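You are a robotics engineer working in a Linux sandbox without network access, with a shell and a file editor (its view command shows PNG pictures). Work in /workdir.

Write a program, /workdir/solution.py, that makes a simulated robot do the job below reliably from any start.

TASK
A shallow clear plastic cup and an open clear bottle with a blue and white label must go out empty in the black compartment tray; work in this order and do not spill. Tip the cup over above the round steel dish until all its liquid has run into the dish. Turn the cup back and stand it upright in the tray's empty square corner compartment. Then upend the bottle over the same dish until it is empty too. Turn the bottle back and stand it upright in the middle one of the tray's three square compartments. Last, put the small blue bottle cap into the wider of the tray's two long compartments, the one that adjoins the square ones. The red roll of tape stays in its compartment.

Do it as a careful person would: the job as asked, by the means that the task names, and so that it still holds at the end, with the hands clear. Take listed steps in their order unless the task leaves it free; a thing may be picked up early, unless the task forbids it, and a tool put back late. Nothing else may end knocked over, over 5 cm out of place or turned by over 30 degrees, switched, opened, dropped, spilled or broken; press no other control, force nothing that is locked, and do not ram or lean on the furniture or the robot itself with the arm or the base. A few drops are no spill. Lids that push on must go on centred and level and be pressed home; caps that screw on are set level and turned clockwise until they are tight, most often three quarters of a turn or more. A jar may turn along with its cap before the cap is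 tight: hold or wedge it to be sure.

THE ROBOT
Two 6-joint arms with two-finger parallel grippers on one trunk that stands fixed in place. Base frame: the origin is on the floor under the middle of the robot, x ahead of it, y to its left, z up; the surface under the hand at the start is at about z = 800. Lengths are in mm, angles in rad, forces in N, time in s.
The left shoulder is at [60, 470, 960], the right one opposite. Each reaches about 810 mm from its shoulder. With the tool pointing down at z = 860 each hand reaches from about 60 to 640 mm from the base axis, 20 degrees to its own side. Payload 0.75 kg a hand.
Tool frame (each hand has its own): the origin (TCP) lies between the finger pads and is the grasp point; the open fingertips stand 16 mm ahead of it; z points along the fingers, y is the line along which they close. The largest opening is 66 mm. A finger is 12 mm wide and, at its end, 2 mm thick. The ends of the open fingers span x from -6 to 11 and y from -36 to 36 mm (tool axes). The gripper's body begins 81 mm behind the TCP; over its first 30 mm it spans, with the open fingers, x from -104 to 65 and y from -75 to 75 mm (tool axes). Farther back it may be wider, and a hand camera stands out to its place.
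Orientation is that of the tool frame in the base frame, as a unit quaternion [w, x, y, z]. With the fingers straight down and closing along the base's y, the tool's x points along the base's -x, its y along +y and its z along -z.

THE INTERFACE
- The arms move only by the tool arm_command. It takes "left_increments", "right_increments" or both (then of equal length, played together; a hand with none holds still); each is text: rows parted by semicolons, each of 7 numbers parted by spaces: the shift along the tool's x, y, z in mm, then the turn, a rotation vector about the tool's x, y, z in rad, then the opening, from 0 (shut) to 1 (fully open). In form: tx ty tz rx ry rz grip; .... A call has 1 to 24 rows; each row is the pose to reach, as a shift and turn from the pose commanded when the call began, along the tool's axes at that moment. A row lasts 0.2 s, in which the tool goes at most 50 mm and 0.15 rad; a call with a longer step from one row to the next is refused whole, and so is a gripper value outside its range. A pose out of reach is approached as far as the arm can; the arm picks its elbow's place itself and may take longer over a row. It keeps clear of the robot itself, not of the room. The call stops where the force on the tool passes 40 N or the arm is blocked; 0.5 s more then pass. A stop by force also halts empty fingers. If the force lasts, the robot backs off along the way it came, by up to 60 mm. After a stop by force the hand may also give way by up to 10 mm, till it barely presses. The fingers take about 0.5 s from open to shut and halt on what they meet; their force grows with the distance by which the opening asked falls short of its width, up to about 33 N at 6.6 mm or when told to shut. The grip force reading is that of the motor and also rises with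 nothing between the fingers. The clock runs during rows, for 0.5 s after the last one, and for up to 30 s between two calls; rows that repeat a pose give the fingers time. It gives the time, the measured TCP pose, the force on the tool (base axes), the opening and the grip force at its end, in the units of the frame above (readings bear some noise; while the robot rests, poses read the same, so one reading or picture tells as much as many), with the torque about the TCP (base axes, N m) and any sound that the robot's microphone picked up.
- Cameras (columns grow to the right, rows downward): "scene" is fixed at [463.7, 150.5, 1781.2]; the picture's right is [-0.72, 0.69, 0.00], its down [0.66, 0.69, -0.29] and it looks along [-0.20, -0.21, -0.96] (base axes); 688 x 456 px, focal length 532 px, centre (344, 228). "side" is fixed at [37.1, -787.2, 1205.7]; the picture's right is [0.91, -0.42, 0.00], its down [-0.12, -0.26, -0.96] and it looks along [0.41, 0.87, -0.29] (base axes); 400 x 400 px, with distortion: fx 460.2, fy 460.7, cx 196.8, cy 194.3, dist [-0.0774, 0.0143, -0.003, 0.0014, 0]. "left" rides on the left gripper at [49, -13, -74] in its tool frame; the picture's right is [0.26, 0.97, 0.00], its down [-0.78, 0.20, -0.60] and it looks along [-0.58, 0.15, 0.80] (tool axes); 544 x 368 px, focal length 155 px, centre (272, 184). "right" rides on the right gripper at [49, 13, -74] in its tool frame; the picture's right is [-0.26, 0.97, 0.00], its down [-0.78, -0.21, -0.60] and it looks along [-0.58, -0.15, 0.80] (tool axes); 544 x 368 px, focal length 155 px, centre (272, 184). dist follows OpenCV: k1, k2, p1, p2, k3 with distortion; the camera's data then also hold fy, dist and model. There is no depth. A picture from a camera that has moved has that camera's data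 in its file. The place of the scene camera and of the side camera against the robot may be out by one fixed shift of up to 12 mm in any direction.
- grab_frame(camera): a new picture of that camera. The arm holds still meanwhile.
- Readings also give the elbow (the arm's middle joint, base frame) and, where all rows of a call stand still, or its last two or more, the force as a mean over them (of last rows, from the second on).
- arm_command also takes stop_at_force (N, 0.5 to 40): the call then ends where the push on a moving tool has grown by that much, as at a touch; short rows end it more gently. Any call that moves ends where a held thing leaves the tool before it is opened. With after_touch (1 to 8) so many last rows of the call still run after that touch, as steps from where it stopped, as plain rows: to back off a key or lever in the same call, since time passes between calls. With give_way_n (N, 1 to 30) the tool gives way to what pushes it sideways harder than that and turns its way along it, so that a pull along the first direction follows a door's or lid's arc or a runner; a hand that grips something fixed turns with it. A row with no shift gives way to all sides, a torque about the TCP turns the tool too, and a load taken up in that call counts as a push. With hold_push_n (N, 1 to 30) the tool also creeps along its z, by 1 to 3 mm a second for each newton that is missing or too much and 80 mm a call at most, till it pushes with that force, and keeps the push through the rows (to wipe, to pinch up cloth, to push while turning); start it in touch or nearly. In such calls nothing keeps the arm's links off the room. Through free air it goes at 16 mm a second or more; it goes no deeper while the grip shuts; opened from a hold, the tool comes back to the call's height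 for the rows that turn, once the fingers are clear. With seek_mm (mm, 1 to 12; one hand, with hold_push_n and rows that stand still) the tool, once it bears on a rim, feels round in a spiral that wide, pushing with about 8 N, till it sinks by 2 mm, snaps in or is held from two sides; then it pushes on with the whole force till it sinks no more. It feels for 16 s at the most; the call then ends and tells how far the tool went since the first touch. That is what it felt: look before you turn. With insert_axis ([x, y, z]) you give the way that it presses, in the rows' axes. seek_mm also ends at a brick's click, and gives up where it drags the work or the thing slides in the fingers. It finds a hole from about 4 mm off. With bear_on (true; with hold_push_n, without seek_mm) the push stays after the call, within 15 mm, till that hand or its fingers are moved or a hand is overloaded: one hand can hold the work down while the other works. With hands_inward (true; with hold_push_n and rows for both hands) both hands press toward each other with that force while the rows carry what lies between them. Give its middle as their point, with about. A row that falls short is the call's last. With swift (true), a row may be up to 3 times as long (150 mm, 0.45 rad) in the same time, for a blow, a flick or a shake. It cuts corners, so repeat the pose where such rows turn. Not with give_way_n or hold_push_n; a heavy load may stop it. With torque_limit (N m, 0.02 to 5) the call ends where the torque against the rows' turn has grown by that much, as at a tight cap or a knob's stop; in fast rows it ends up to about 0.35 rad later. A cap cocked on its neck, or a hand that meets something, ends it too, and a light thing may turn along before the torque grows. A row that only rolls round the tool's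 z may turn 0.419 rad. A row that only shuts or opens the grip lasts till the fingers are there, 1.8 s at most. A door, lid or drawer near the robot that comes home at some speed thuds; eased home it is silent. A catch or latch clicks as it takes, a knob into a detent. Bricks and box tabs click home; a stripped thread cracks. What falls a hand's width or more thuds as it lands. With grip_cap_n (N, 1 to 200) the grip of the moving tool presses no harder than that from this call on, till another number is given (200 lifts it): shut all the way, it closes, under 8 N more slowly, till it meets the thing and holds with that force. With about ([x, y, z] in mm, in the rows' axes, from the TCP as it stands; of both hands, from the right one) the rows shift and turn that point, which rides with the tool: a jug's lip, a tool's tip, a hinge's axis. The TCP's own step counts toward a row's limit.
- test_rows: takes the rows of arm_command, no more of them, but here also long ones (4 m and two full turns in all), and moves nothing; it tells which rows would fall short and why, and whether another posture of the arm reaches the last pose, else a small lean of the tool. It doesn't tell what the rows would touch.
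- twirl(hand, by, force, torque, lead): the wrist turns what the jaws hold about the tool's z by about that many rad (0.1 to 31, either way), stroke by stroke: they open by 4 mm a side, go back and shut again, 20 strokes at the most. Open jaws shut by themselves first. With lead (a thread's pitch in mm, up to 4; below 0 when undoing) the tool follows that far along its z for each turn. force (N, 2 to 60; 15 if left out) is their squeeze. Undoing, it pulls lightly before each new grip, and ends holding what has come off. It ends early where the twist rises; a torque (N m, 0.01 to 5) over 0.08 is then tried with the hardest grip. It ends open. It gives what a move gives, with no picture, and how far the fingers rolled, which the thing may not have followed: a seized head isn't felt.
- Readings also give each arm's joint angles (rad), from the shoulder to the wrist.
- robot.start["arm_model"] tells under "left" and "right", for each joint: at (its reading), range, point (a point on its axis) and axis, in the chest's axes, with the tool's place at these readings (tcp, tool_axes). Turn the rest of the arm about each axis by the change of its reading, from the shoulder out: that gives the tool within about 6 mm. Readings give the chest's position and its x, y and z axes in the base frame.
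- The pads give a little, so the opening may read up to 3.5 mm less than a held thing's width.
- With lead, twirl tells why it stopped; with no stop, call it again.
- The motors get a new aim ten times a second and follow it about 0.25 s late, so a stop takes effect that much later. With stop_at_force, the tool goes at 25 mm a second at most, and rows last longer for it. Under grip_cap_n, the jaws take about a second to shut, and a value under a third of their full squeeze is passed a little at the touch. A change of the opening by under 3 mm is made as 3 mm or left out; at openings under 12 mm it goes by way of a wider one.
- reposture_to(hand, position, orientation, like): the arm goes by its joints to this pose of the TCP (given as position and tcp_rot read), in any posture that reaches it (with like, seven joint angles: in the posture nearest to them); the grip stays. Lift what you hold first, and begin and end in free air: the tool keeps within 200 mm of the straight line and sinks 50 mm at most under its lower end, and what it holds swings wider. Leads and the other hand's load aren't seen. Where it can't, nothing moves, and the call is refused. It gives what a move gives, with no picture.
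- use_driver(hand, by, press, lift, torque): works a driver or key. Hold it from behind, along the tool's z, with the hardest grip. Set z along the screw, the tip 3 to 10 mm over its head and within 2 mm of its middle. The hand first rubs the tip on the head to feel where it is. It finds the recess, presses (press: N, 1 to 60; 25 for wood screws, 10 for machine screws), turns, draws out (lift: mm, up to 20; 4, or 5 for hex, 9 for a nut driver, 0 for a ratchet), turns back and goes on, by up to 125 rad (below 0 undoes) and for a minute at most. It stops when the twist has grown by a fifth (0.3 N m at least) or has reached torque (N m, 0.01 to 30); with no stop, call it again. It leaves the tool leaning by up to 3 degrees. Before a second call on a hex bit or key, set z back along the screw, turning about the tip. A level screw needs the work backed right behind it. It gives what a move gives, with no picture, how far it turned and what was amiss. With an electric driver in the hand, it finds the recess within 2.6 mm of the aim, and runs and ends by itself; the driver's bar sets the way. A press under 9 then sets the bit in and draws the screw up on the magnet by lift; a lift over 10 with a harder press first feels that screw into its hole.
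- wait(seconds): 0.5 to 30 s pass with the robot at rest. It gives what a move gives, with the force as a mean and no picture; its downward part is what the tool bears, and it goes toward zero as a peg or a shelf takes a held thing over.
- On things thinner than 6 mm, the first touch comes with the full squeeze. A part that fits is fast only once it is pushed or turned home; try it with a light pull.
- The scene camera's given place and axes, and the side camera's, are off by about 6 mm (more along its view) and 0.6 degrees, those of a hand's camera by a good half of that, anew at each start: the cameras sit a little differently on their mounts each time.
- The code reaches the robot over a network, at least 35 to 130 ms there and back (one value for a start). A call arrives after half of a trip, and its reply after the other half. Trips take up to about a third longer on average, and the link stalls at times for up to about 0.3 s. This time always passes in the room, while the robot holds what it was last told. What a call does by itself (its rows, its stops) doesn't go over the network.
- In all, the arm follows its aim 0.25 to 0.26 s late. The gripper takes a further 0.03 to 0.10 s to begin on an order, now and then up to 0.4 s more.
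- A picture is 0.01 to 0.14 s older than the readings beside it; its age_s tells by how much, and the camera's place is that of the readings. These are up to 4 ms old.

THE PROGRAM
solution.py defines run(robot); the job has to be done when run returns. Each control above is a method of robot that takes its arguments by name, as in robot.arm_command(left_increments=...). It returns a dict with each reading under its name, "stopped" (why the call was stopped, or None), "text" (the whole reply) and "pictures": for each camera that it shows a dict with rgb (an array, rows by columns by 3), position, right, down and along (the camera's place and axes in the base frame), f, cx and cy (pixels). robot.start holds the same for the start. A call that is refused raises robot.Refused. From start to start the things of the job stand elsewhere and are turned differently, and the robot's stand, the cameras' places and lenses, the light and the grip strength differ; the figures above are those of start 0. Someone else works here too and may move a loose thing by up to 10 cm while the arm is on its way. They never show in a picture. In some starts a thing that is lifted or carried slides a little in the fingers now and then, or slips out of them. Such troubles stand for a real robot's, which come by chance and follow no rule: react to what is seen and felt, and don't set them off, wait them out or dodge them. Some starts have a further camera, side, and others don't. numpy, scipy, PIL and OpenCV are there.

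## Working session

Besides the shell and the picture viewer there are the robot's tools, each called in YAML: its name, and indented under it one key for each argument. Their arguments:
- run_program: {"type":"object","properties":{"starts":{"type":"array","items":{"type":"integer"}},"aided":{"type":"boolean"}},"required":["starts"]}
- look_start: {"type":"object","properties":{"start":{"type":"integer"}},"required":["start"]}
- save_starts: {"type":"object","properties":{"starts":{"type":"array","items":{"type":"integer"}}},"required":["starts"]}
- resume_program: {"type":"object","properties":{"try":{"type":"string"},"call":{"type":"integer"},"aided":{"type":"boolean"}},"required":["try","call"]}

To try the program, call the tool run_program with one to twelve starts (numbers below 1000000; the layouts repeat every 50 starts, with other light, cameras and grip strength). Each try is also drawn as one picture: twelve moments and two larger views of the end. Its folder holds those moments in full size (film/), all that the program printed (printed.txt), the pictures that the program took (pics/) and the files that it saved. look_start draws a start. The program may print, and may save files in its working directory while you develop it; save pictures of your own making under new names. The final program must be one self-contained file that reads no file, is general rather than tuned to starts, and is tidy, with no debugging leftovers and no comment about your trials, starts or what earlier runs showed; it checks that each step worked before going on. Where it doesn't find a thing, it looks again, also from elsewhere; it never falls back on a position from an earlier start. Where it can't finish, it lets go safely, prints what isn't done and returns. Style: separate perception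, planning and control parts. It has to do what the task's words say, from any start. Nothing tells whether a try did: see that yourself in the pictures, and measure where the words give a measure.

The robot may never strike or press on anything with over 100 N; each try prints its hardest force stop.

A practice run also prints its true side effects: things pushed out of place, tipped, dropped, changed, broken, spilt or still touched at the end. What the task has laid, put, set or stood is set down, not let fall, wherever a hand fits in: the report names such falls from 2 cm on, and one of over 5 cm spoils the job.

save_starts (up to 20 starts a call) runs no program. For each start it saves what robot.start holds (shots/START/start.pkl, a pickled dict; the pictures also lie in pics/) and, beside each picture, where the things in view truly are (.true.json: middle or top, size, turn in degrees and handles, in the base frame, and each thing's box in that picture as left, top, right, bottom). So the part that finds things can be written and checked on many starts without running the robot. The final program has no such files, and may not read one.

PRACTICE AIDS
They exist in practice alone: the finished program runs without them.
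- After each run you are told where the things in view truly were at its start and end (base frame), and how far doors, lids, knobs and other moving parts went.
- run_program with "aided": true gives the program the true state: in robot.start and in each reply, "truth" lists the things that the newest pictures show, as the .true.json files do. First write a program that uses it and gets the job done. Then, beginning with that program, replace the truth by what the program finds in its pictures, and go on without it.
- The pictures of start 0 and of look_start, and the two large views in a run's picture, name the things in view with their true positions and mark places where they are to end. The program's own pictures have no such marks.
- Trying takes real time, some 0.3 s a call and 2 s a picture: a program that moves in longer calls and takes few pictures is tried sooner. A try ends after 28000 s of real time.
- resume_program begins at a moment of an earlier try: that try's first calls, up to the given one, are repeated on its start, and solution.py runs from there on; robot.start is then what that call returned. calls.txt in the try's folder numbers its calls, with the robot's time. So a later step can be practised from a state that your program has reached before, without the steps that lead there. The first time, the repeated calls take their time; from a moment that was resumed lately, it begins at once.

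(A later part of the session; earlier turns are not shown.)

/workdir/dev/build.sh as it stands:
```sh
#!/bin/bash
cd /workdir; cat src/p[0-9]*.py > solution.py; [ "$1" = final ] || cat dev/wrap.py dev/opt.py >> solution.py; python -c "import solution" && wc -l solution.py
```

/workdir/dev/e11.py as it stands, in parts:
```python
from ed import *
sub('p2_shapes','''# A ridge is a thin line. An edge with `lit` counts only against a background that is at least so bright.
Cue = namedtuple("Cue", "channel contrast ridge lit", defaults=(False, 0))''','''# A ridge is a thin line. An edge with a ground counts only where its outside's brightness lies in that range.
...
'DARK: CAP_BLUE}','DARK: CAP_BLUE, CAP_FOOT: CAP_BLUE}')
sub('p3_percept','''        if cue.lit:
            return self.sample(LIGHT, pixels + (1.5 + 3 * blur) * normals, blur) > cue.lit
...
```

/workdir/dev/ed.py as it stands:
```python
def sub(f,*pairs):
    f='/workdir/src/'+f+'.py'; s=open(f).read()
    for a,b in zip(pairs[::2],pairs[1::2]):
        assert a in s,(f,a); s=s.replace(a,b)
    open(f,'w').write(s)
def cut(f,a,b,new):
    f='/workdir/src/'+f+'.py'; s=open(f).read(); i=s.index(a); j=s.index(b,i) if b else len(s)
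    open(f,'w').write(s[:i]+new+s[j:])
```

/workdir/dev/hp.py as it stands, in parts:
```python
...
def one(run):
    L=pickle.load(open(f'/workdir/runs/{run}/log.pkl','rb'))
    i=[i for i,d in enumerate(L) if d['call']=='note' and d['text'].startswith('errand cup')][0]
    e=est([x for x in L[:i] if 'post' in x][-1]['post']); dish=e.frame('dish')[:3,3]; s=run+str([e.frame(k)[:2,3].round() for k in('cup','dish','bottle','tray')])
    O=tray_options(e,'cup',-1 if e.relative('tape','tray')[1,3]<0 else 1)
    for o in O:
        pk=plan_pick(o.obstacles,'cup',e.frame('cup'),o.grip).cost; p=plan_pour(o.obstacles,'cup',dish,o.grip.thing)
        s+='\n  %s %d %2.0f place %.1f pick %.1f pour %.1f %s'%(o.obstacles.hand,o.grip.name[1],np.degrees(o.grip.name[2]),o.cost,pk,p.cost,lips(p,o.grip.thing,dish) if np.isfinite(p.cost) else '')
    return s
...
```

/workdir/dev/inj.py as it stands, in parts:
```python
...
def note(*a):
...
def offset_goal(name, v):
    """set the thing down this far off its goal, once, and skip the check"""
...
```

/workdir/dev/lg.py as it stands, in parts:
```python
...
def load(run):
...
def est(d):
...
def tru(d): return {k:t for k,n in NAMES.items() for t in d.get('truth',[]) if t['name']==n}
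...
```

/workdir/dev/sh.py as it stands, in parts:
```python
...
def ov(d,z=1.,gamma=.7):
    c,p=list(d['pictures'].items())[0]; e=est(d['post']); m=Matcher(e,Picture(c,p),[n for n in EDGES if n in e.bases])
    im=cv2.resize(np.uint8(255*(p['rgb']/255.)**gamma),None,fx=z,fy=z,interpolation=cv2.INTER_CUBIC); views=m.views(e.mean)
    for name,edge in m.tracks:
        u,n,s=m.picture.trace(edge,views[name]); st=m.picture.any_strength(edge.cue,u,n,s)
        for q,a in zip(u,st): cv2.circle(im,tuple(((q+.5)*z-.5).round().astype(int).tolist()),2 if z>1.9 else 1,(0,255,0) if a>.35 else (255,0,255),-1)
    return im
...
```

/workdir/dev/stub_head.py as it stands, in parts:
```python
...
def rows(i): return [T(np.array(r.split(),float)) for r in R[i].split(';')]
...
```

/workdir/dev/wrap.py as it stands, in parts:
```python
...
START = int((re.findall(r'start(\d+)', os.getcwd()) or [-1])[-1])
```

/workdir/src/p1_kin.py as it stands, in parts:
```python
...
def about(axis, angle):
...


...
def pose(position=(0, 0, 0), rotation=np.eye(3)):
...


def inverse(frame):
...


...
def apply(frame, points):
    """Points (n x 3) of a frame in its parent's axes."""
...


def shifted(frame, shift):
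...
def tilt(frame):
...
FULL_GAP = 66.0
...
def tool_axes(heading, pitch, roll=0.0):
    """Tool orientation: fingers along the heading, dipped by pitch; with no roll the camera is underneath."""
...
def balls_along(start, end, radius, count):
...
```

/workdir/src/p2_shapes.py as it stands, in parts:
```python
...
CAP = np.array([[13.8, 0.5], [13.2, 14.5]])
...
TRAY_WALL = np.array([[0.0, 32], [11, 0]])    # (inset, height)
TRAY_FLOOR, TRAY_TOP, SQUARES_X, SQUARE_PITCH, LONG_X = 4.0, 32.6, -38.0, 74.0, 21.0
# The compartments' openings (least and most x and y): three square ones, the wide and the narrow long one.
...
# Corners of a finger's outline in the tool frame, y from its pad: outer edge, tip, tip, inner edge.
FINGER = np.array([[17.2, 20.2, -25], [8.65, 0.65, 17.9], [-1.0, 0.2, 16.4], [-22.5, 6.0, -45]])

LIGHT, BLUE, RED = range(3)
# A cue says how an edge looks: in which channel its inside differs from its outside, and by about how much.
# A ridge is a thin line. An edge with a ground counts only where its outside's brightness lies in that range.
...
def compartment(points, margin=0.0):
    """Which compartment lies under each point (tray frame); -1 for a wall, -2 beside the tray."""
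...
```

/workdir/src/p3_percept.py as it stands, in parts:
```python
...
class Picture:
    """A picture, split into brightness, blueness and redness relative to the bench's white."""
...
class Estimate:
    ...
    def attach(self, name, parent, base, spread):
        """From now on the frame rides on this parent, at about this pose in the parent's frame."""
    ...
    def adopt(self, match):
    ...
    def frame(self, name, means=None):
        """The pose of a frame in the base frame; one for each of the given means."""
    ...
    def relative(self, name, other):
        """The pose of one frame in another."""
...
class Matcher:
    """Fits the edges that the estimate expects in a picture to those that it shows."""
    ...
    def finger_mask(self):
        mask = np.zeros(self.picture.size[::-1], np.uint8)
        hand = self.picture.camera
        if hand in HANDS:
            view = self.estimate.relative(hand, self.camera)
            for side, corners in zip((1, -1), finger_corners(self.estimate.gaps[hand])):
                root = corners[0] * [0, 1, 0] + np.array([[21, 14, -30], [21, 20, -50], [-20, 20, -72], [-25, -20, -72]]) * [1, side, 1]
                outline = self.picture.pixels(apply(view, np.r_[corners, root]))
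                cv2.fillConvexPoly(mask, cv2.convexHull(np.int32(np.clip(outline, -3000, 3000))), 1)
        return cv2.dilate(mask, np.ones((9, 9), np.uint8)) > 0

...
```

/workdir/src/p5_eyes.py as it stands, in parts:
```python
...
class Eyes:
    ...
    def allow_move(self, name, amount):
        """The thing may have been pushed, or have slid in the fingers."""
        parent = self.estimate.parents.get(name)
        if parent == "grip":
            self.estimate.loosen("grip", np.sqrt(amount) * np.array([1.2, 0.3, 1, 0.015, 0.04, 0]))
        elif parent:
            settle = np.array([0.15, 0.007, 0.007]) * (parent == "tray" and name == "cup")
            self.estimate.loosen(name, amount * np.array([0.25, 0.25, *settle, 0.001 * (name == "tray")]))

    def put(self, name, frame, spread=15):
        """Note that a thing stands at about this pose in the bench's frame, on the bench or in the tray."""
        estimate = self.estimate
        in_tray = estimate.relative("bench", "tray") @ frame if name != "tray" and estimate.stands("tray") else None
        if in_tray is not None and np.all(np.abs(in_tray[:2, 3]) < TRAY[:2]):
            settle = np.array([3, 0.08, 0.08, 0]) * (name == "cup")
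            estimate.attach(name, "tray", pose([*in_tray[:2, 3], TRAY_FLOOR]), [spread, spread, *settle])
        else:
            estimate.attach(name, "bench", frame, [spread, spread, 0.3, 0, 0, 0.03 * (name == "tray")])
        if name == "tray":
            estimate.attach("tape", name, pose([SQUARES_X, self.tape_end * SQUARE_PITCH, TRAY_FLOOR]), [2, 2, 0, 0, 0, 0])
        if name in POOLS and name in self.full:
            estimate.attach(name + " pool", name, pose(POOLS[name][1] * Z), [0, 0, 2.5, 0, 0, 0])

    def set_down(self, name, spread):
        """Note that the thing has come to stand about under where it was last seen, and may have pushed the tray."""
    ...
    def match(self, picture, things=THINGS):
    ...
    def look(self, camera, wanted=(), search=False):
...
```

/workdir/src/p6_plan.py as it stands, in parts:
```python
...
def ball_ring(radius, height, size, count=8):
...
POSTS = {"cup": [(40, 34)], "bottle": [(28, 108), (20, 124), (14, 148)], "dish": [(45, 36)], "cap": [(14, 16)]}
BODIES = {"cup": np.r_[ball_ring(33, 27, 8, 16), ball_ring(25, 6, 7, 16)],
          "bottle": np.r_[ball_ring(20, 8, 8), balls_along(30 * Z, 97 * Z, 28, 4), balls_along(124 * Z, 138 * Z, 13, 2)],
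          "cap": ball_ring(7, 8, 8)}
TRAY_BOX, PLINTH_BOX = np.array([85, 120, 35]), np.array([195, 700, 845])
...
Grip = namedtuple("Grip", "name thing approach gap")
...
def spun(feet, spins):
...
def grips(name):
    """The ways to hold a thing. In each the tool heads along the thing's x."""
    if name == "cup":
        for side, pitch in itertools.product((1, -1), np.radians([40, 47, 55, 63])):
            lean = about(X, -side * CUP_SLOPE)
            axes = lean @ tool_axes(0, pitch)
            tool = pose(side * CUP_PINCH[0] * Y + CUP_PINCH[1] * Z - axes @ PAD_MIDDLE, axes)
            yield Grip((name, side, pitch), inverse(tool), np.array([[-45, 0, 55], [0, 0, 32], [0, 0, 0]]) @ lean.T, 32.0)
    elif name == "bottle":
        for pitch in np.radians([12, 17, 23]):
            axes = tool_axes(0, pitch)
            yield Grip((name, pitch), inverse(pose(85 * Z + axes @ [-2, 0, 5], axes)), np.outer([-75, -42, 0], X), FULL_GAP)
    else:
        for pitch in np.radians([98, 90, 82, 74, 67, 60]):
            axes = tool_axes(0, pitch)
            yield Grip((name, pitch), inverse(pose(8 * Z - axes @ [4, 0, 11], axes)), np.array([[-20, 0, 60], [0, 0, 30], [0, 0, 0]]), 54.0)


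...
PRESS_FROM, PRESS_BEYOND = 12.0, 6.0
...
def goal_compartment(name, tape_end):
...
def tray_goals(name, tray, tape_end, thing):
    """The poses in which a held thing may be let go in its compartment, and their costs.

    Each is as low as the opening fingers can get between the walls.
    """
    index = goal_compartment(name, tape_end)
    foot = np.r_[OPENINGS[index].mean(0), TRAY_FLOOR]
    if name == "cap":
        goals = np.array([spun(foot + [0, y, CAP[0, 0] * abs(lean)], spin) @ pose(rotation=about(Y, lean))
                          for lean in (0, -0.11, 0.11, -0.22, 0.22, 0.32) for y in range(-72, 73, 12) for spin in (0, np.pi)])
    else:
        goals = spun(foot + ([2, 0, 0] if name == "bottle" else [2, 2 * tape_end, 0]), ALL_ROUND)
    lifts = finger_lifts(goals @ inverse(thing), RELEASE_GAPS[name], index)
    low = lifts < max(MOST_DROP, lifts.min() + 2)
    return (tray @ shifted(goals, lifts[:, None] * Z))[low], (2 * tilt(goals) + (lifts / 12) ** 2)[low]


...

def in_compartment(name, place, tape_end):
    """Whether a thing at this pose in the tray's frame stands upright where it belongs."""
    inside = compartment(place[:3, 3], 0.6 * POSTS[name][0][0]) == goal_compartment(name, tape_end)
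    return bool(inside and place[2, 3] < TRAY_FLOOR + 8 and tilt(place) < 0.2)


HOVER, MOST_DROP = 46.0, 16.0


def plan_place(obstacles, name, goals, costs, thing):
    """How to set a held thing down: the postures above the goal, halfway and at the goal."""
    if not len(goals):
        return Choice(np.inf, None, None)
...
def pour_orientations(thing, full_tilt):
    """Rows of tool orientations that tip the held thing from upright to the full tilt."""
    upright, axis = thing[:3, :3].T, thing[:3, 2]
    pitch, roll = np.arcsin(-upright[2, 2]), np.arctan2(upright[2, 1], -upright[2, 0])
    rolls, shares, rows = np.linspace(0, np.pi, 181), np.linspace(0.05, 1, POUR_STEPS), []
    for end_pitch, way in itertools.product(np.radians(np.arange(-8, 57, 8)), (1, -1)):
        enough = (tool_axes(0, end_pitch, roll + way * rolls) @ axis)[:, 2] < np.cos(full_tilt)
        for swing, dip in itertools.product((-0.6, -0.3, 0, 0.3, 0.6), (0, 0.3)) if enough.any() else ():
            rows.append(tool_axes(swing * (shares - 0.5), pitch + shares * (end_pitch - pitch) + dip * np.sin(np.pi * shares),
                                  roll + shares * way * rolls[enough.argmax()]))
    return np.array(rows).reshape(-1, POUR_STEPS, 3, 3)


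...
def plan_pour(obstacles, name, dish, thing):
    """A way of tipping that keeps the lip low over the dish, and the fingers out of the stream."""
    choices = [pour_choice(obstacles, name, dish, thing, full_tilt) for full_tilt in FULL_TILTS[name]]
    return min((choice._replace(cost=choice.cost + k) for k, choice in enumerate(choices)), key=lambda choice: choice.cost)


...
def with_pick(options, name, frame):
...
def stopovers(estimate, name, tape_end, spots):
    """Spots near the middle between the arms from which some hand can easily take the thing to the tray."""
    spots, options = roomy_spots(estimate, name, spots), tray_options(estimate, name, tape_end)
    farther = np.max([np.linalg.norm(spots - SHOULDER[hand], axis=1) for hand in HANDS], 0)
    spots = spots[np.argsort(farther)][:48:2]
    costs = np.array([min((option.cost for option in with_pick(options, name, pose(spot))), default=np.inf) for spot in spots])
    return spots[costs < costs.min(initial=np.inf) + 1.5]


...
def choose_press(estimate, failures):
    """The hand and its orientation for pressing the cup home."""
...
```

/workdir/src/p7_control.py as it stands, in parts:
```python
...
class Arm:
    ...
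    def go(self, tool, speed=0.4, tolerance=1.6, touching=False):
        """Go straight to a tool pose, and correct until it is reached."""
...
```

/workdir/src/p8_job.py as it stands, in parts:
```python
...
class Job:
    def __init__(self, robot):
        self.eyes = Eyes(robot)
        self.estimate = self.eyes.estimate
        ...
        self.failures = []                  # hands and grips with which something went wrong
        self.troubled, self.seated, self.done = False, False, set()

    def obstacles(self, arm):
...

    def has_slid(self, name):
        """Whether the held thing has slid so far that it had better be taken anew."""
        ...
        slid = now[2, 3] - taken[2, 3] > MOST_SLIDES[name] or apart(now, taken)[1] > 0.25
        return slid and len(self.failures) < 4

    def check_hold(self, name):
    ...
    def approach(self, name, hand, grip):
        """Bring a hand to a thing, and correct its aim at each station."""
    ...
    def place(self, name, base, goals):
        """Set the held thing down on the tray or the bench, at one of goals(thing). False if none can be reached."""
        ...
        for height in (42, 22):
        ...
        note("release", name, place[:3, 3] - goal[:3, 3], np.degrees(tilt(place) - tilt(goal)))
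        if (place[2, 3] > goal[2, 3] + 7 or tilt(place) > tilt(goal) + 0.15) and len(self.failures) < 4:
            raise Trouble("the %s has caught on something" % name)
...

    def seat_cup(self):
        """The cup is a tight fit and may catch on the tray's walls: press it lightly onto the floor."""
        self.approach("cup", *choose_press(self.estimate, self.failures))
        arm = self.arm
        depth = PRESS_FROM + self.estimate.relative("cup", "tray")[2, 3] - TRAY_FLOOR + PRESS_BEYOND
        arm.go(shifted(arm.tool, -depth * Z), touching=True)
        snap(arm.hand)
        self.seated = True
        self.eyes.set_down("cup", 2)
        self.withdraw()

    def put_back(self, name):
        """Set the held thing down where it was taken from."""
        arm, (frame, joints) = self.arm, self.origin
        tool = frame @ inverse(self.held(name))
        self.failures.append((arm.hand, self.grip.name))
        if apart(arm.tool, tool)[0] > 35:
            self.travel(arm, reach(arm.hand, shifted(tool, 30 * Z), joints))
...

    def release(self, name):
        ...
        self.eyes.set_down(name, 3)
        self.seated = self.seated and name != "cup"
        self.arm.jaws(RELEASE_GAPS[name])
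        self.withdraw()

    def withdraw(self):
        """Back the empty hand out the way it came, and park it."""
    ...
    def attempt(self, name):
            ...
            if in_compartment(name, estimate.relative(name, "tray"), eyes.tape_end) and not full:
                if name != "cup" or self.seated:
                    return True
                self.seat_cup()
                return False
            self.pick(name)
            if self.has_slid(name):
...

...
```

```bash
cd /workdir/dev; export OMP_NUM_THREADS=1 OPENBLAS_NUM_THREADS=1; python - <<'E'
from lg import *
for r in sorted(glob.glob('/workdir/runs/01[13456]_*/log.pkl')):
    L=pickle.load(open(r,'rb')); T={}; e=None; pre=None
    for d in L:
        T.update(tru(d))
        if 'post' in d: e=est(d['post'])
        if d['call']=='note' and d['text'].startswith('errand cup') and e.parents.get('cup')=='tray' and pre is None: pre=(np.degrees(tilt(e.frame('cup'))),T['cup']['tilt'],T['cup']['centre'][2])
    if pre and e.parents.get('cup')=='tray': print('%s:%.0f/%d@%d>%.0f/%d@%d'%(r.split('/')[-2][1:].replace('_start','_'),*pre,np.degrees(tilt(e.frame('cup'))),T['cup']['tilt'],T['cup']['centre'][2]),end='  ')
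print()
L=load('049_start50')
for i,d in enumerate(L[:100]):
    if 'post' in d and i>54:
        e=est(d['post']); C=e.relative('cup','tray'); print(i,list(d['pictures'])[0],C[:3,3].round(1),np.degrees(tilt(C)).round(1),'%.2f'%d['match']['shares'].get('cup',0),d['match']['counts'].get('cup'))
E
python sh.py 1.5 049_start50:$(python - <<'E'
from lg import *
L=load('049_start50'); print(','.join(map(str,[i for i in range(76,87) if 'post' in L[i]][:2])))
E
)
```

```text
11_14:1/1@822>5/1@822  11_15:1/1@824>2/1@822  11_16:1/1@822>5/2@822  11_17:2/1@825>7/2@824  11_18:1/1@822>7/1@822  11_19:1/0@822>3/1@822  11_20:2/3@825>3/2@824  11_21:1/2@822>4/2@822  11_22:1/1@822>4/0@822  11_23:1/0@822>2/1@822  13_10:2/3@822>3/2@821  13_126:6/10@826>5/7@824  13_127:1/2@822>4/2@822  13_129:2/2@825>1/2@824  13_130:2/1@825>4/2@823  13_132:2/2@822>3/2@822  13_17:4/4@824>5/3@822  13_20:1/1@826>3/2@824  14_0:1/1@826>4/4@825  14_1:3/3@823>1/2@822  14_2:8/31@834>20/31@834  14_3:1/1@826>1/2@826  14_4:1/0@822>2/1@822  14_7:2/2@825>2/3@824  15_2:2/2@825>1/5@824  15_5:1/3@825>9/4@825  15_6:2/1@822>6/2@822  15_8:9/29@833>7/18@829  15_9:6/11@826>4/5@825  16_3:1/1@825>1/4@825  16_4:1/0@822>6/1@822  16_5:6/30@833>5/2@822  16_8:4/29@833>4/4@824  
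56 left [-38.5  74.6  17.8] 0.9 0.76 21
60 left [-40.6  76.1   5.9] 1.2 0.95 44
64 scene [-40.   76.    5.7] 0.6 0.61 56
66 right [-39.9  76.1   5.7] 0.6 0.00 None
68 scene [-40.3  76.3   5.8] 0.5 0.72 18
69 right [-39.9  75.6   5.4] 0.8 1.00 45
73 right [-39.7  75.8   5.2] 1.1 1.00 28
76 right [-39.7  75.8   5.1] 1.7 1.00 22
82 right [-39.7  75.2   5. ] 1.9 1.00 32
85 scene [-40.7  73.9   4.9] 2.7 0.86 56
86 scene [-41.1  73.2   5. ] 4.8 1.00 48
88 right [-41.2  73.2   4.9] 4.8 0.00 None
91 scene [-41.4  72.8   5.1] 6.1 1.00 48
92 right [-41.4  72.8   5.1] 6.1 0.00 None
98 right [-41.4  72.8   5. ] 6.1 0.00 None
```

View /workdir/dev/m1.png

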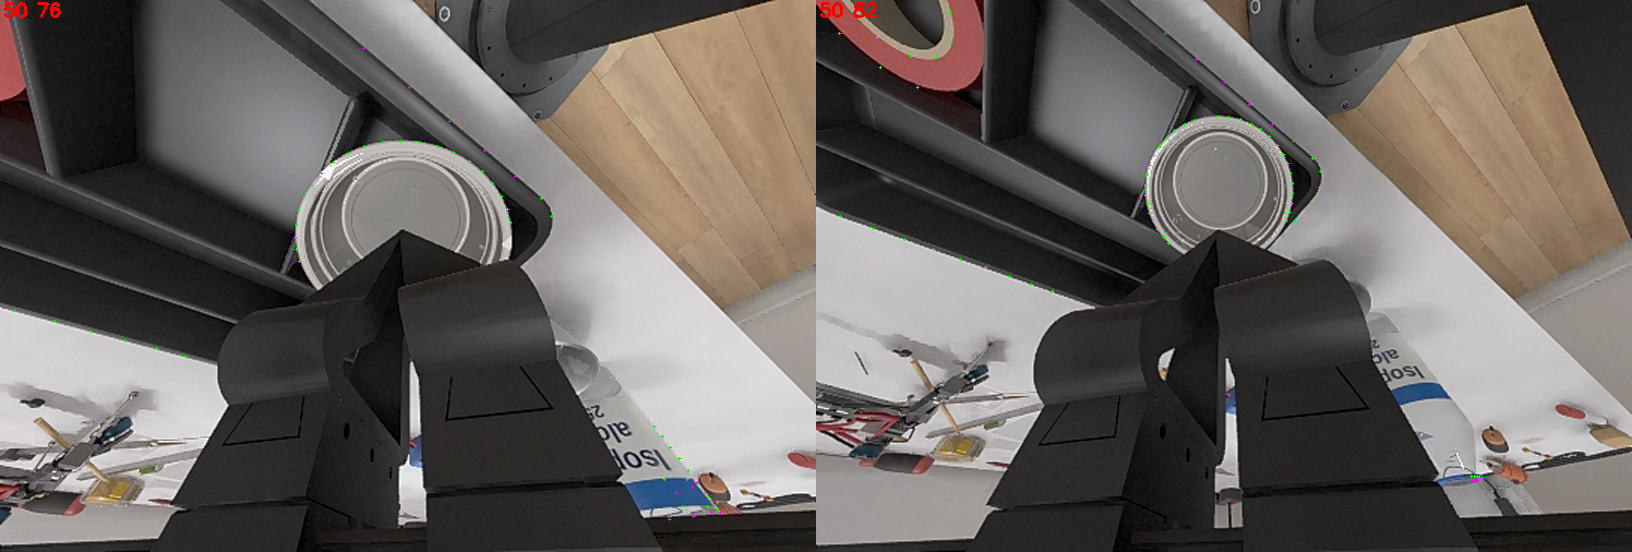

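```bash
cd /workdir/dev; export OMP_NUM_THREADS=1 OPENBLAS_NUM_THREADS=1; cat > ct.py <<'E'
"""cup tilt in the tray from one hand picture with a wide prior"""
from lg import *
from multiprocessing import Pool
def one(r):
    L=pickle.load(open(r,'rb')); T={}; out=[]; press=False
    for i,d in enumerate(L):
        T.update(tru(d))
        if d['call']=='note' and d['text'].startswith('errand'): press=d['text'].split()[1]=='cup' and i>30 and e.parents.get('cup')=='tray'
        if 'post' in d:
            e=est(d['post']); c=list(d['pictures'])[0]
            if press and c!='scene' and e.parents.get('cup')=='tray' and 0<e.relative(c,'cup')[2,3]<130 and np.linalg.norm(e.relative(c,'cup')[:2,3])<70:
                P=dict(d['pictures'][c]); P['rgb']=cv2.imdecode(P['rgb'],1); pic=Picture(c,P); res=[]
                for s in SP:
                    x=est(d['est']); f=x.relative('cup','tray'); x.attach('cup','tray',pose([*f[:2,3],TRAY_FLOOR+2]),[3,3,s[0],s[1],s[1],0])
                    m=Matcher(x,pic,['cup','tray']).match(); x.adopt(m); f=x.relative('cup','tray')
                    res+=[np.degrees(tilt(x.frame('cup'))),apply(f,np.array([[0,0,16.]]))[0,2],m.shares.get('cup',0),m.counts.get('cup',0)]
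                out.append([r.split('/')[-2],i,e.relative(c,'cup')[2,3],T['cup']['tilt'] if T else -1,T['cup']['centre'][2]-800 if T else -1,*res])
    return out
SP=[(3,.08),(4,.15),(5,.25)]
if __name__=='__main__':
    R=sum(Pool(2).map(one,sorted(glob.glob('/workdir/runs/01[13456]_*/log.pkl')+glob.glob('/workdir/runs/04[89]_*/log.pkl'))),[]); pickle.dump(R,open('ct.pkl','wb'))
    v=np.array([r[2:] for r in R],float); ok=v[:,1]<6
    for lo,hi in((0,50),(50,75),(75,130)):
        k=ok&(v[:,0]>=lo)&(v[:,0]<hi); print('height',lo,hi,k.sum(),*[np.percentile(v[k,3+4*j],[50,90,100]).round(1) for j in range(3)],'share',np.percentile(v[k,9],[0,10,50]).round(2))
    for r in R:
        if r[3]>=6: print(r[0],r[1],np.round(r[2:],1))
E
time python ct.py
```

```text
height 0 50 48 [1.7 3.1 3.9] [2.  3.5 4.9] [2.1 3.8 5.4] share [0.86 0.95 1.  ]
height 50 75 48 [1.6 3.  4.9] [1.9 3.4 4.7] [2.  3.6 4.9] share [0.85 1.   1.  ]
height 75 130 99 [1.6 3.7 6.1] [1.8 3.8 9.7] [ 1.9  3.9 28.4] share [0.67 0.96 1.  ]
013_start126 74 [101.5  10.   26.    6.9  23.1   0.9  45.    9.   25.6   0.9  45.    9.5  26.2   1.   45. ]
013_start126 78 [64.6 10.  26.   8.7 24.5  1.  28.   9.1 24.9  1.  28.   9.3 25.   1.  28. ]
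013_start126 81 [30.2 10.  26.   8.2 23.5  1.  22.   8.7 23.9  1.  22.   8.8 24.1  1.  22. ]
013_start126 87 [83.5  7.  24.   5.9 22.8  1.  33.   6.1 22.9  1.  33.   6.2 23.   1.  33. ]
014_start2 122 [90.9 31.  34.   6.2 22.8  0.4 44.  14.6 22.5  0.6 44.  24.9 27.2  0.8 44. ]
014_start2 129 [59.9 31.  34.   8.8 18.7  0.6 27.  11.6 16.5  0.7 27.  14.2 14.   0.7 27. ]
014_start2 131 [29.  31.  34.   3.8 21.1  0.7 22.   5.3 21.2  0.7 22.   7.3 21.4  0.6 22. ]
014_start2 138 [88.2 31.  34.   3.  26.3  0.4 33.  12.6 26.   0.5 33.  14.2 26.1  0.5 33. ]
015_start8 68 [95.9 29.  33.   2.6 20.9  0.4 45.   9.1 18.   0.6 45.   5.6 23.2  0.6 45. ]
015_start8 74 [57.7 29.  33.   5.8 27.   0.4 30.  22.4 25.5  0.9 30.  22.7 25.5  0.9 30. ]
015_start8 77 [27.6 29.  33.   0.1 24.   0.5 26.   0.6 24.5  0.5 26.  20.7 27.3  0.8 26. ]
015_start8 84 [91.1 28.  33.   4.7 21.3  0.4 32.  14.5 20.9  0.5 32.  27.7 31.8  1.  32. ]
015_start8 96 [80.5 28.  33.   1.9 14.6  0.6 54.   2.5 13.6  0.6 54.  28.1 31.8  0.7 54. ]
015_start8 99 [65.5 28.  33.  13.6 22.7  0.6 61.  23.3 23.8  0.7 61.  26.4 31.9  0.7 61. ]
015_start8 102 [35.1 28.  33.   1.8 21.1  0.3 44.   9.3 18.7  0.5 44.  23.1 26.6  0.7 44. ]
015_start9 94 [100.   11.   26.    1.6  18.1   0.8  44.    1.7  17.9   0.8  44.    1.7  17.7   0.8  44. ]
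015_start9 97 [60.6 11.  26.   1.1 24.6  0.8 26.   2.6 24.5  0.8 26.  10.9 28.1  1.  26. ]
015_start9 102 [31.3 11.  26.   9.1 23.5  1.  21.  10.  24.2  1.  21.  10.3 24.5  1.  21. ]
015_start9 107 [86.9  8.  25.   6.3 24.3  1.  33.   6.9 24.5  1.  33.   7.  24.6  1.  33. ]
016_start5 79 [99.  30.  33.   7.9 16.7  0.6 48.  17.7 20.3  0.6 48.  15.2 22.2  0.6 48. ]
016_start5 83 [65.7 30.  33.   9.3 20.4  0.7 28.  16.6 18.4  0.7 28.  24.4 25.8  0.6 28. ]
016_start5 86 [26.1 29.  33.   6.8 19.2  0.8 23.  13.6 21.9  0.7 23.  18.2 18.1  0.7 23. ]
016_start5 95 [88.8 29.  33.   9.1 23.5  0.7 33.  22.4 23.8  0.6 33.  13.8 23.4  0.7 33. ]
016_start5 103 [89.9 29.  33.   9.7 16.6  0.6 48.  10.2 16.1  0.6 48.  10.2 16.2  0.6 48. ]
016_start5 108 [67.2 29.  33.   9.4 22.8  0.4 45.  19.8 22.7  0.6 45.  23.5 24.3  0.7 45. ]
016_start5 114 [41.7 29.  33.   7.3 20.9  0.6 31.   8.1 19.9  0.7 31.   8.1 19.9  0.7 31. ]
016_start8 67 [84.3 29.  33.  11.6 19.4  0.6 44.  12.3 19.3  0.7 44.  20.7 23.4  0.8 44. ]
016_start8 72 [60.2 29.  33.   6.5 22.7  0.7 31.   9.1 21.7  0.8 31.  20.6 27.5  0.9 31. ]
016_start8 75 [28.9 29.  33.   0.8 22.   0.5 26.   1.  22.1  0.5 26.   1.1 22.2  0.5 26. ]
016_start8 83 [93.2 28.  33.   1.8 24.6  0.5 31.   2.4 24.7  0.5 31.  27.2 31.5  1.  31. ]
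016_start8 95 [76.5 28.  33.   7.1 17.1  0.6 52.  20.  27.1  0.6 52.  13.5 25.4  0.4 52. ]
016_start8 102 [67.3 28.  33.  13.2 24.1  0.6 57.  16.  26.4  0.5 57.  27.1 31.2  0.7 57. ]
016_start8 104 [35.4 28.  33.   6.7 26.6  0.4 39.   7.7 25.4  0.4 39.  24.  25.5  0.7 39. ]
016_start8 133 [100.5   6.   25.    5.6  24.9   0.9  61.    5.7  25.    0.9  61.    5.7  25.    0.9  61. ]
016_start8 142 [99.3  6.  25.   6.3 25.6  1.  45.   6.5 25.9  1.  45.   6.6 25.9  1.  45. ]
016_start8 146 [63.7  6.  25.   5.5 24.9  1.  28.   5.8 25.   1.  28.   5.9 25.   1.  28. ]
016_start8 148 [30.1  6.  25.   5.5 24.5  1.  24.   5.7 24.5  1.  24.   5.7 24.6  1.  24. ]
real	2m12.944s
user	3m57.248s
sys	0m2.119s
```

```bash
cd /workdir/dev; export OMP_NUM_THREADS=1 OPENBLAS_NUM_THREADS=1; python - <<'E'
from ed import *
cut('p6_plan','def in_compartment','HOVER, MOST_DROP','''def in_compartment(name, place, tape_end):
    """Whether a thing at this pose in the tray's frame stands where it belongs."""
    inside = compartment(place[:3, 3], 0.5 * POSTS[name][0][0]) == goal_compartment(name, tape_end)
    return bool(inside and place[2, 3] < TRAY_FLOOR + 14 and tilt(place) < 0.35)


def sits_level(place):
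    """The closer test for a thing in the tray, which takes a near view."""
    return bool(place[2, 3] < TRAY_FLOOR + 8 and tilt(place) < 0.17)


''')
sub('p5_eyes','''np.array([0.15, 0.007, 0.007]) * (parent == "tray" and name == "cup")''','''np.array([0.15, 0.007, 0.007]) * (parent == "tray" and name == "cup" and amount > 1)''',
'np.array([3, 0.08, 0.08, 0]) * (name == "cup")','np.array([4, 0.14, 0.14, 0]) * (name == "cup")')
cut('p8_job','    def seat_cup','    def put_back','''    def seat_cup(self):
        """The cup is a tight fit and may catch on the tray's walls: press it lightly onto the floor."""
        self.approach("cup", *choose_press(self.estimate, self.failures))
        estimate, arm = self.estimate, self.arm
        depth = PRESS_FROM + estimate.relative("cup", "tray")[2, 3] - TRAY_FLOOR + PRESS_BEYOND
        arm.go(shifted(arm.tool, -depth * Z), touching=True)
        self.eyes.set_down("cup", 2)
        arm.go(shifted(arm.tool, 65 * self.way_out), tolerance=8)
        self.way_out = None
        level = "cup" in self.eyes.look(arm.hand, ["cup"]) and sits_level(estimate.relative("cup", "tray"))
        note("seat", level, estimate.relative("cup", "tray")[2, 3], np.degrees(tilt(estimate.frame("cup"))))
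        self.cup_seat = "home" if level or self.patience_is_over() else "askew"
        if not level:
            self.failures.append((arm.hand, self.grip.name))
        self.withdraw()

''')
sub('p8_job','''        self.troubled, self.seated, self.done = False, False, set()
''','''        self.cup_seat = "loose"             # after it has been pressed: "home" or "askew"
        self.troubled, self.done = False, set()
''',
'''        self.seated = self.seated and name != "cup"
''','''        if name == "cup":
            self.cup_seat = "loose"
''',
'''                if name != "cup" or self.seated:
                    return True
                self.seat_cup()
                return False
''','''                if name != "cup" or self.cup_seat == "home":
                    return True
                if self.cup_seat == "loose":
                    self.seat_cup()
                    return False
''',
'''        return slid and len(self.failures) < 4
''','''        return slid and self.may_redo()
''',
'''tilt(goal) + 0.15) and len(self.failures) < 4:''','''tilt(goal) + 0.15) and self.may_redo():''',
'''"home" if level or self.patience_is_over() else "askew"''','''"askew" if not level and self.may_redo() else "home"''',
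'''    def has_slid(self, name):''','''    def may_redo(self):
        """A step that came out only fairly well is done again, unless much has gone wrong with this thing."""
        return len(self.failures) < 4

    def has_slid(self, name):''')
E
cat inj.py; cat faults.py
```

```text
# ---- fault injection (development only) ----
_note, _fol, PENDING = note, Arm.follow, []
def _shift(name, v):
    def act(*_): DEV['est'].bases[name] = shifted(DEV['est'].bases[name], [*v, 0]); _note('INJ shift', name, *v)
    return act
def _raw_jaws(arm, gap, rows=5):
    arm.gap = gap; arm.rest(rows * .2)
def stay(arm, path, a, k):
    """the thing stays behind at the lift"""
    _note('INJ stay'); _raw_jaws(arm, min(66, arm.width + 14)); _fol(arm, path, *a, **k); _raw_jaws(arm, 0, 7)
def drop(share):
    def act(arm, path, a, k):
        n = max(int(share * len(path)), 1); _fol(arm, path[:n], *a, **k); _note('INJ drop', arm.tool[:3, 3])
        _raw_jaws(arm, min(66, arm.width + 20)); _raw_jaws(arm, 0, 7); raise Trouble('injected: it left the tool')
    return act
def slide(mm):
    def act(arm, path, a, k):
        _note('INJ slide', mm); _raw_jaws(arm, min(66, arm.width + 12))
        _fol(arm, straight_path(arm.hand, arm.joints, shifted(arm.tool, np.array(mm, float)))[1:], .4); _raw_jaws(arm, 0, 7); _fol(arm, path[-1:], *a, **k)
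    return act
def late(name, v):
    def act(arm, path, a, k): _fol(arm, path, *a, **k); DEV['after_look'] = _shift(name, v)
    return act
_conf = Job.confirm
def _c(s, *a, **k):
    _conf(s, *a, **k); DEV.pop('after_look', lambda: 0)()
Job.confirm = _c
def note(*a):
    _note(*a)
    for f in TODO:
        if LOG[-1].get('text', '').startswith(f[0]):
            TODO.remove(f)
            if len(f) == 2: f[1]()
            else: PENDING.append([f[1], f[2]])
            break
def _f(arm, path, *a, **k):
    if PENDING and len(path) >= PENDING[0][0]: return PENDING.pop(0)[1](arm, path, a, k)
    _fol(arm, path, *a, **k)
Arm.follow = _f
def offset_goal(name, v):
    """set the thing down this far off its goal, once, and skip the check"""
    def act(arm, path, a, k):
        _note('INJ offgoal', *v); job = DEV['job']; e = DEV['est']
        e.bases['tray'] = shifted(e.bases['tray'], [*v, 0]); look, job.eyes.look = job.eyes.look, lambda c, w=(), search=False: set(w)
        rel = job.release
        def release(n):
            job.release = rel; job.eyes.look = look
            e.bases['tray'] = shifted(e.bases['tray'], [-v[0], -v[1], 0]); rel(n)
        job.release = release
        _fol(arm, path, *a, **k)
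    return act
_ji = Job.__init__
def _j(s, robot): _ji(s, robot); DEV['job'] = s
Job.__init__ = _j
def stop(arm, path, a, k):
    _note('INJ stop'); real = arm.robot.arm_command
    arm.robot.arm_command = lambda **kw: (delattr(arm.robot, 'arm_command'), real(stop_at_force=1.5, **kw))[1]
    _fol(arm, path, *a, **k)
TODO = {
 5: [('goal cup', 1, offset_goal('cup', (3, -12))), ('goal cap', 1, offset_goal('cap', (40, 0)))],
 8: [('tilt', 20, drop(.9)), ('gripped bottle', 1, slide((0, 0, 22)))],
 3: [('gripped cup', 20, stop), ('pour bottle', 3, stop), ('gripped cap', 20, stop)],
 4: [('errand cup', 20, stop), ('goal cup', 1, stop), ('gripped bottle', 1, stop), ('goal bottle', 1, stop)],
}.get(START, [])
```

```bash
cd /workdir/dev; export OMP_NUM_THREADS=1 OPENBLAS_NUM_THREADS=1; python - <<'E'
from ed import *
sub('p2_shapes','TRAY_FLOOR, TRAY_TOP, SQUARES_X, SQUARE_PITCH, LONG_X = 4.0, 32.6, -38.0, 74.0, 21.0','TRAY_FLOOR, TRAY_TOP, SQUARES_X, SQUARE_PITCH = 4.0, 32.6, -38.0, 74.0',
'''FINGER = np.array([[17.2, 20.2, -25], [8.65, 0.65, 17.9], [-1.0, 0.2, 16.4], [-22.5, 6.0, -45]])
''','''FINGER = np.array([[17.2, 20.2, -25], [8.65, 0.65, 17.9], [-1.0, 0.2, 16.4], [-22.5, 6.0, -45]])
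# Corners of its root, y from its outer edge.
FINGER_ROOT = np.array([[21, 14, -30], [21, 20, -50], [-20, 20, -72], [-25, -20, -72]])
''')
sub('p3_percept','corners[0] * [0, 1, 0] + np.array([[21, 14, -30], [21, 20, -50], [-20, 20, -72], [-25, -20, -72]]) * [1, side, 1]','corners[0] * Y + FINGER_ROOT * [1, side, 1]')
sub('p5_eyes','''            estimate.attach("tape", name, pose([SQUARES_X, self.tape_end * SQUARE_PITCH, TRAY_FLOOR]), [2, 2, 0, 0, 0, 0])
''','''            corner = pose([SQUARES_X, self.tape_end * SQUARE_PITCH, TRAY_FLOOR])
            estimate.attach("tape", name, corner, [2, 2, 0, 0, 0, 0])
''')
sub('p6_plan','''np.r_[ball_ring(20, 8, 8), balls_along(30 * Z, 97 * Z, 28, 4), balls_along(124 * Z, 138 * Z, 13, 2)],''',
'''np.r_[ball_ring(20, 8, 8), balls_along(30 * Z, 97 * Z, 28, 4),
                          balls_along(124 * Z, 138 * Z, 13, 2)],''',
'''            yield Grip((name, side, pitch), inverse(tool), np.array([[-45, 0, 55], [0, 0, 32], [0, 0, 0]]) @ lean.T, 32.0)
''','''            stations = np.array([[-45, 0, 55], [0, 0, 32], [0, 0, 0]]) @ lean.T
            yield Grip((name, side, pitch), inverse(tool), stations, 32.0)
''',
'''            yield Grip((name, pitch), inverse(pose(85 * Z + axes @ [-2, 0, 5], axes)), np.outer([-75, -42, 0], X), FULL_GAP)
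''','''            tool = pose(85 * Z + axes @ [-2, 0, 5], axes)
            yield Grip((name, pitch), inverse(tool), np.outer([-75, -42, 0], X), FULL_GAP)
''',
'''            yield Grip((name, pitch), inverse(pose(8 * Z - axes @ [4, 0, 11], axes)), np.array([[-20, 0, 60], [0, 0, 30], [0, 0, 0]]), 54.0)
''','''            tool = pose(8 * Z - axes @ [4, 0, 11], axes)
            yield Grip((name, pitch), inverse(tool), np.array([[-20, 0, 60], [0, 0, 30], [0, 0, 0]]), 54.0)
''',
'''        goals = np.array([spun(foot + [0, y, CAP[0, 0] * abs(lean)], spin) @ pose(rotation=about(Y, lean))
                          for lean in (0, -0.11, 0.11, -0.22, 0.22, 0.32) for y in range(-72, 73, 12) for spin in (0, np.pi)])
''','''        ways = itertools.product((0, -0.11, 0.11, -0.22, 0.22, 0.32), range(-72, 73, 12), (0, np.pi))
        goals = np.array([spun(foot + [0, y, CAP[0, 0] * abs(lean)], spin) @ pose(rotation=about(Y, lean))
                          for lean, y, spin in ways])
''',
'''            rows.append(tool_axes(swing * (shares - 0.5), pitch + shares * (end_pitch - pitch) + dip * np.sin(np.pi * shares),
                                  roll + shares * way * rolls[enough.argmax()]))
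''','''            pitches = pitch + shares * (end_pitch - pitch) + dip * np.sin(np.pi * shares)
            rows.append(tool_axes(swing * (shares - 0.5), pitches, roll + shares * way * rolls[enough.argmax()]))
''',
'''    return min((choice._replace(cost=choice.cost + k) for k, choice in enumerate(choices)), key=lambda choice: choice.cost)
''','''    choices = [choice._replace(cost=choice.cost + rank) for rank, choice in enumerate(choices)]
    return min(choices, key=lambda choice: choice.cost)
''',
'''    costs = np.array([min((option.cost for option in with_pick(options, name, pose(spot))), default=np.inf) for spot in spots])
''','''    costs = np.array([min((option.cost for option in with_pick(options, name, pose(spot))), default=np.inf)
                      for spot in spots])
''')
E
cat > faults.py <<'E'
TODO = {
 55: [('goal cup', 1, offset_goal('cup', (3, -12)))],
 52: [('goal cup', 1, offset_goal('cup', (12, 2)))],
 57: [('goal cup', 1, offset_goal('cup', (6, -6)))],
 59: [('goal cup', 1, offset_goal('cup', (0, -8))), ('goal bottle', 1, offset_goal('bottle', (9, 0)))],
}.get(START, [])
E
cat inj.py faults.py > opt.py; ./build.sh
```

```text
1957 solution.py
```

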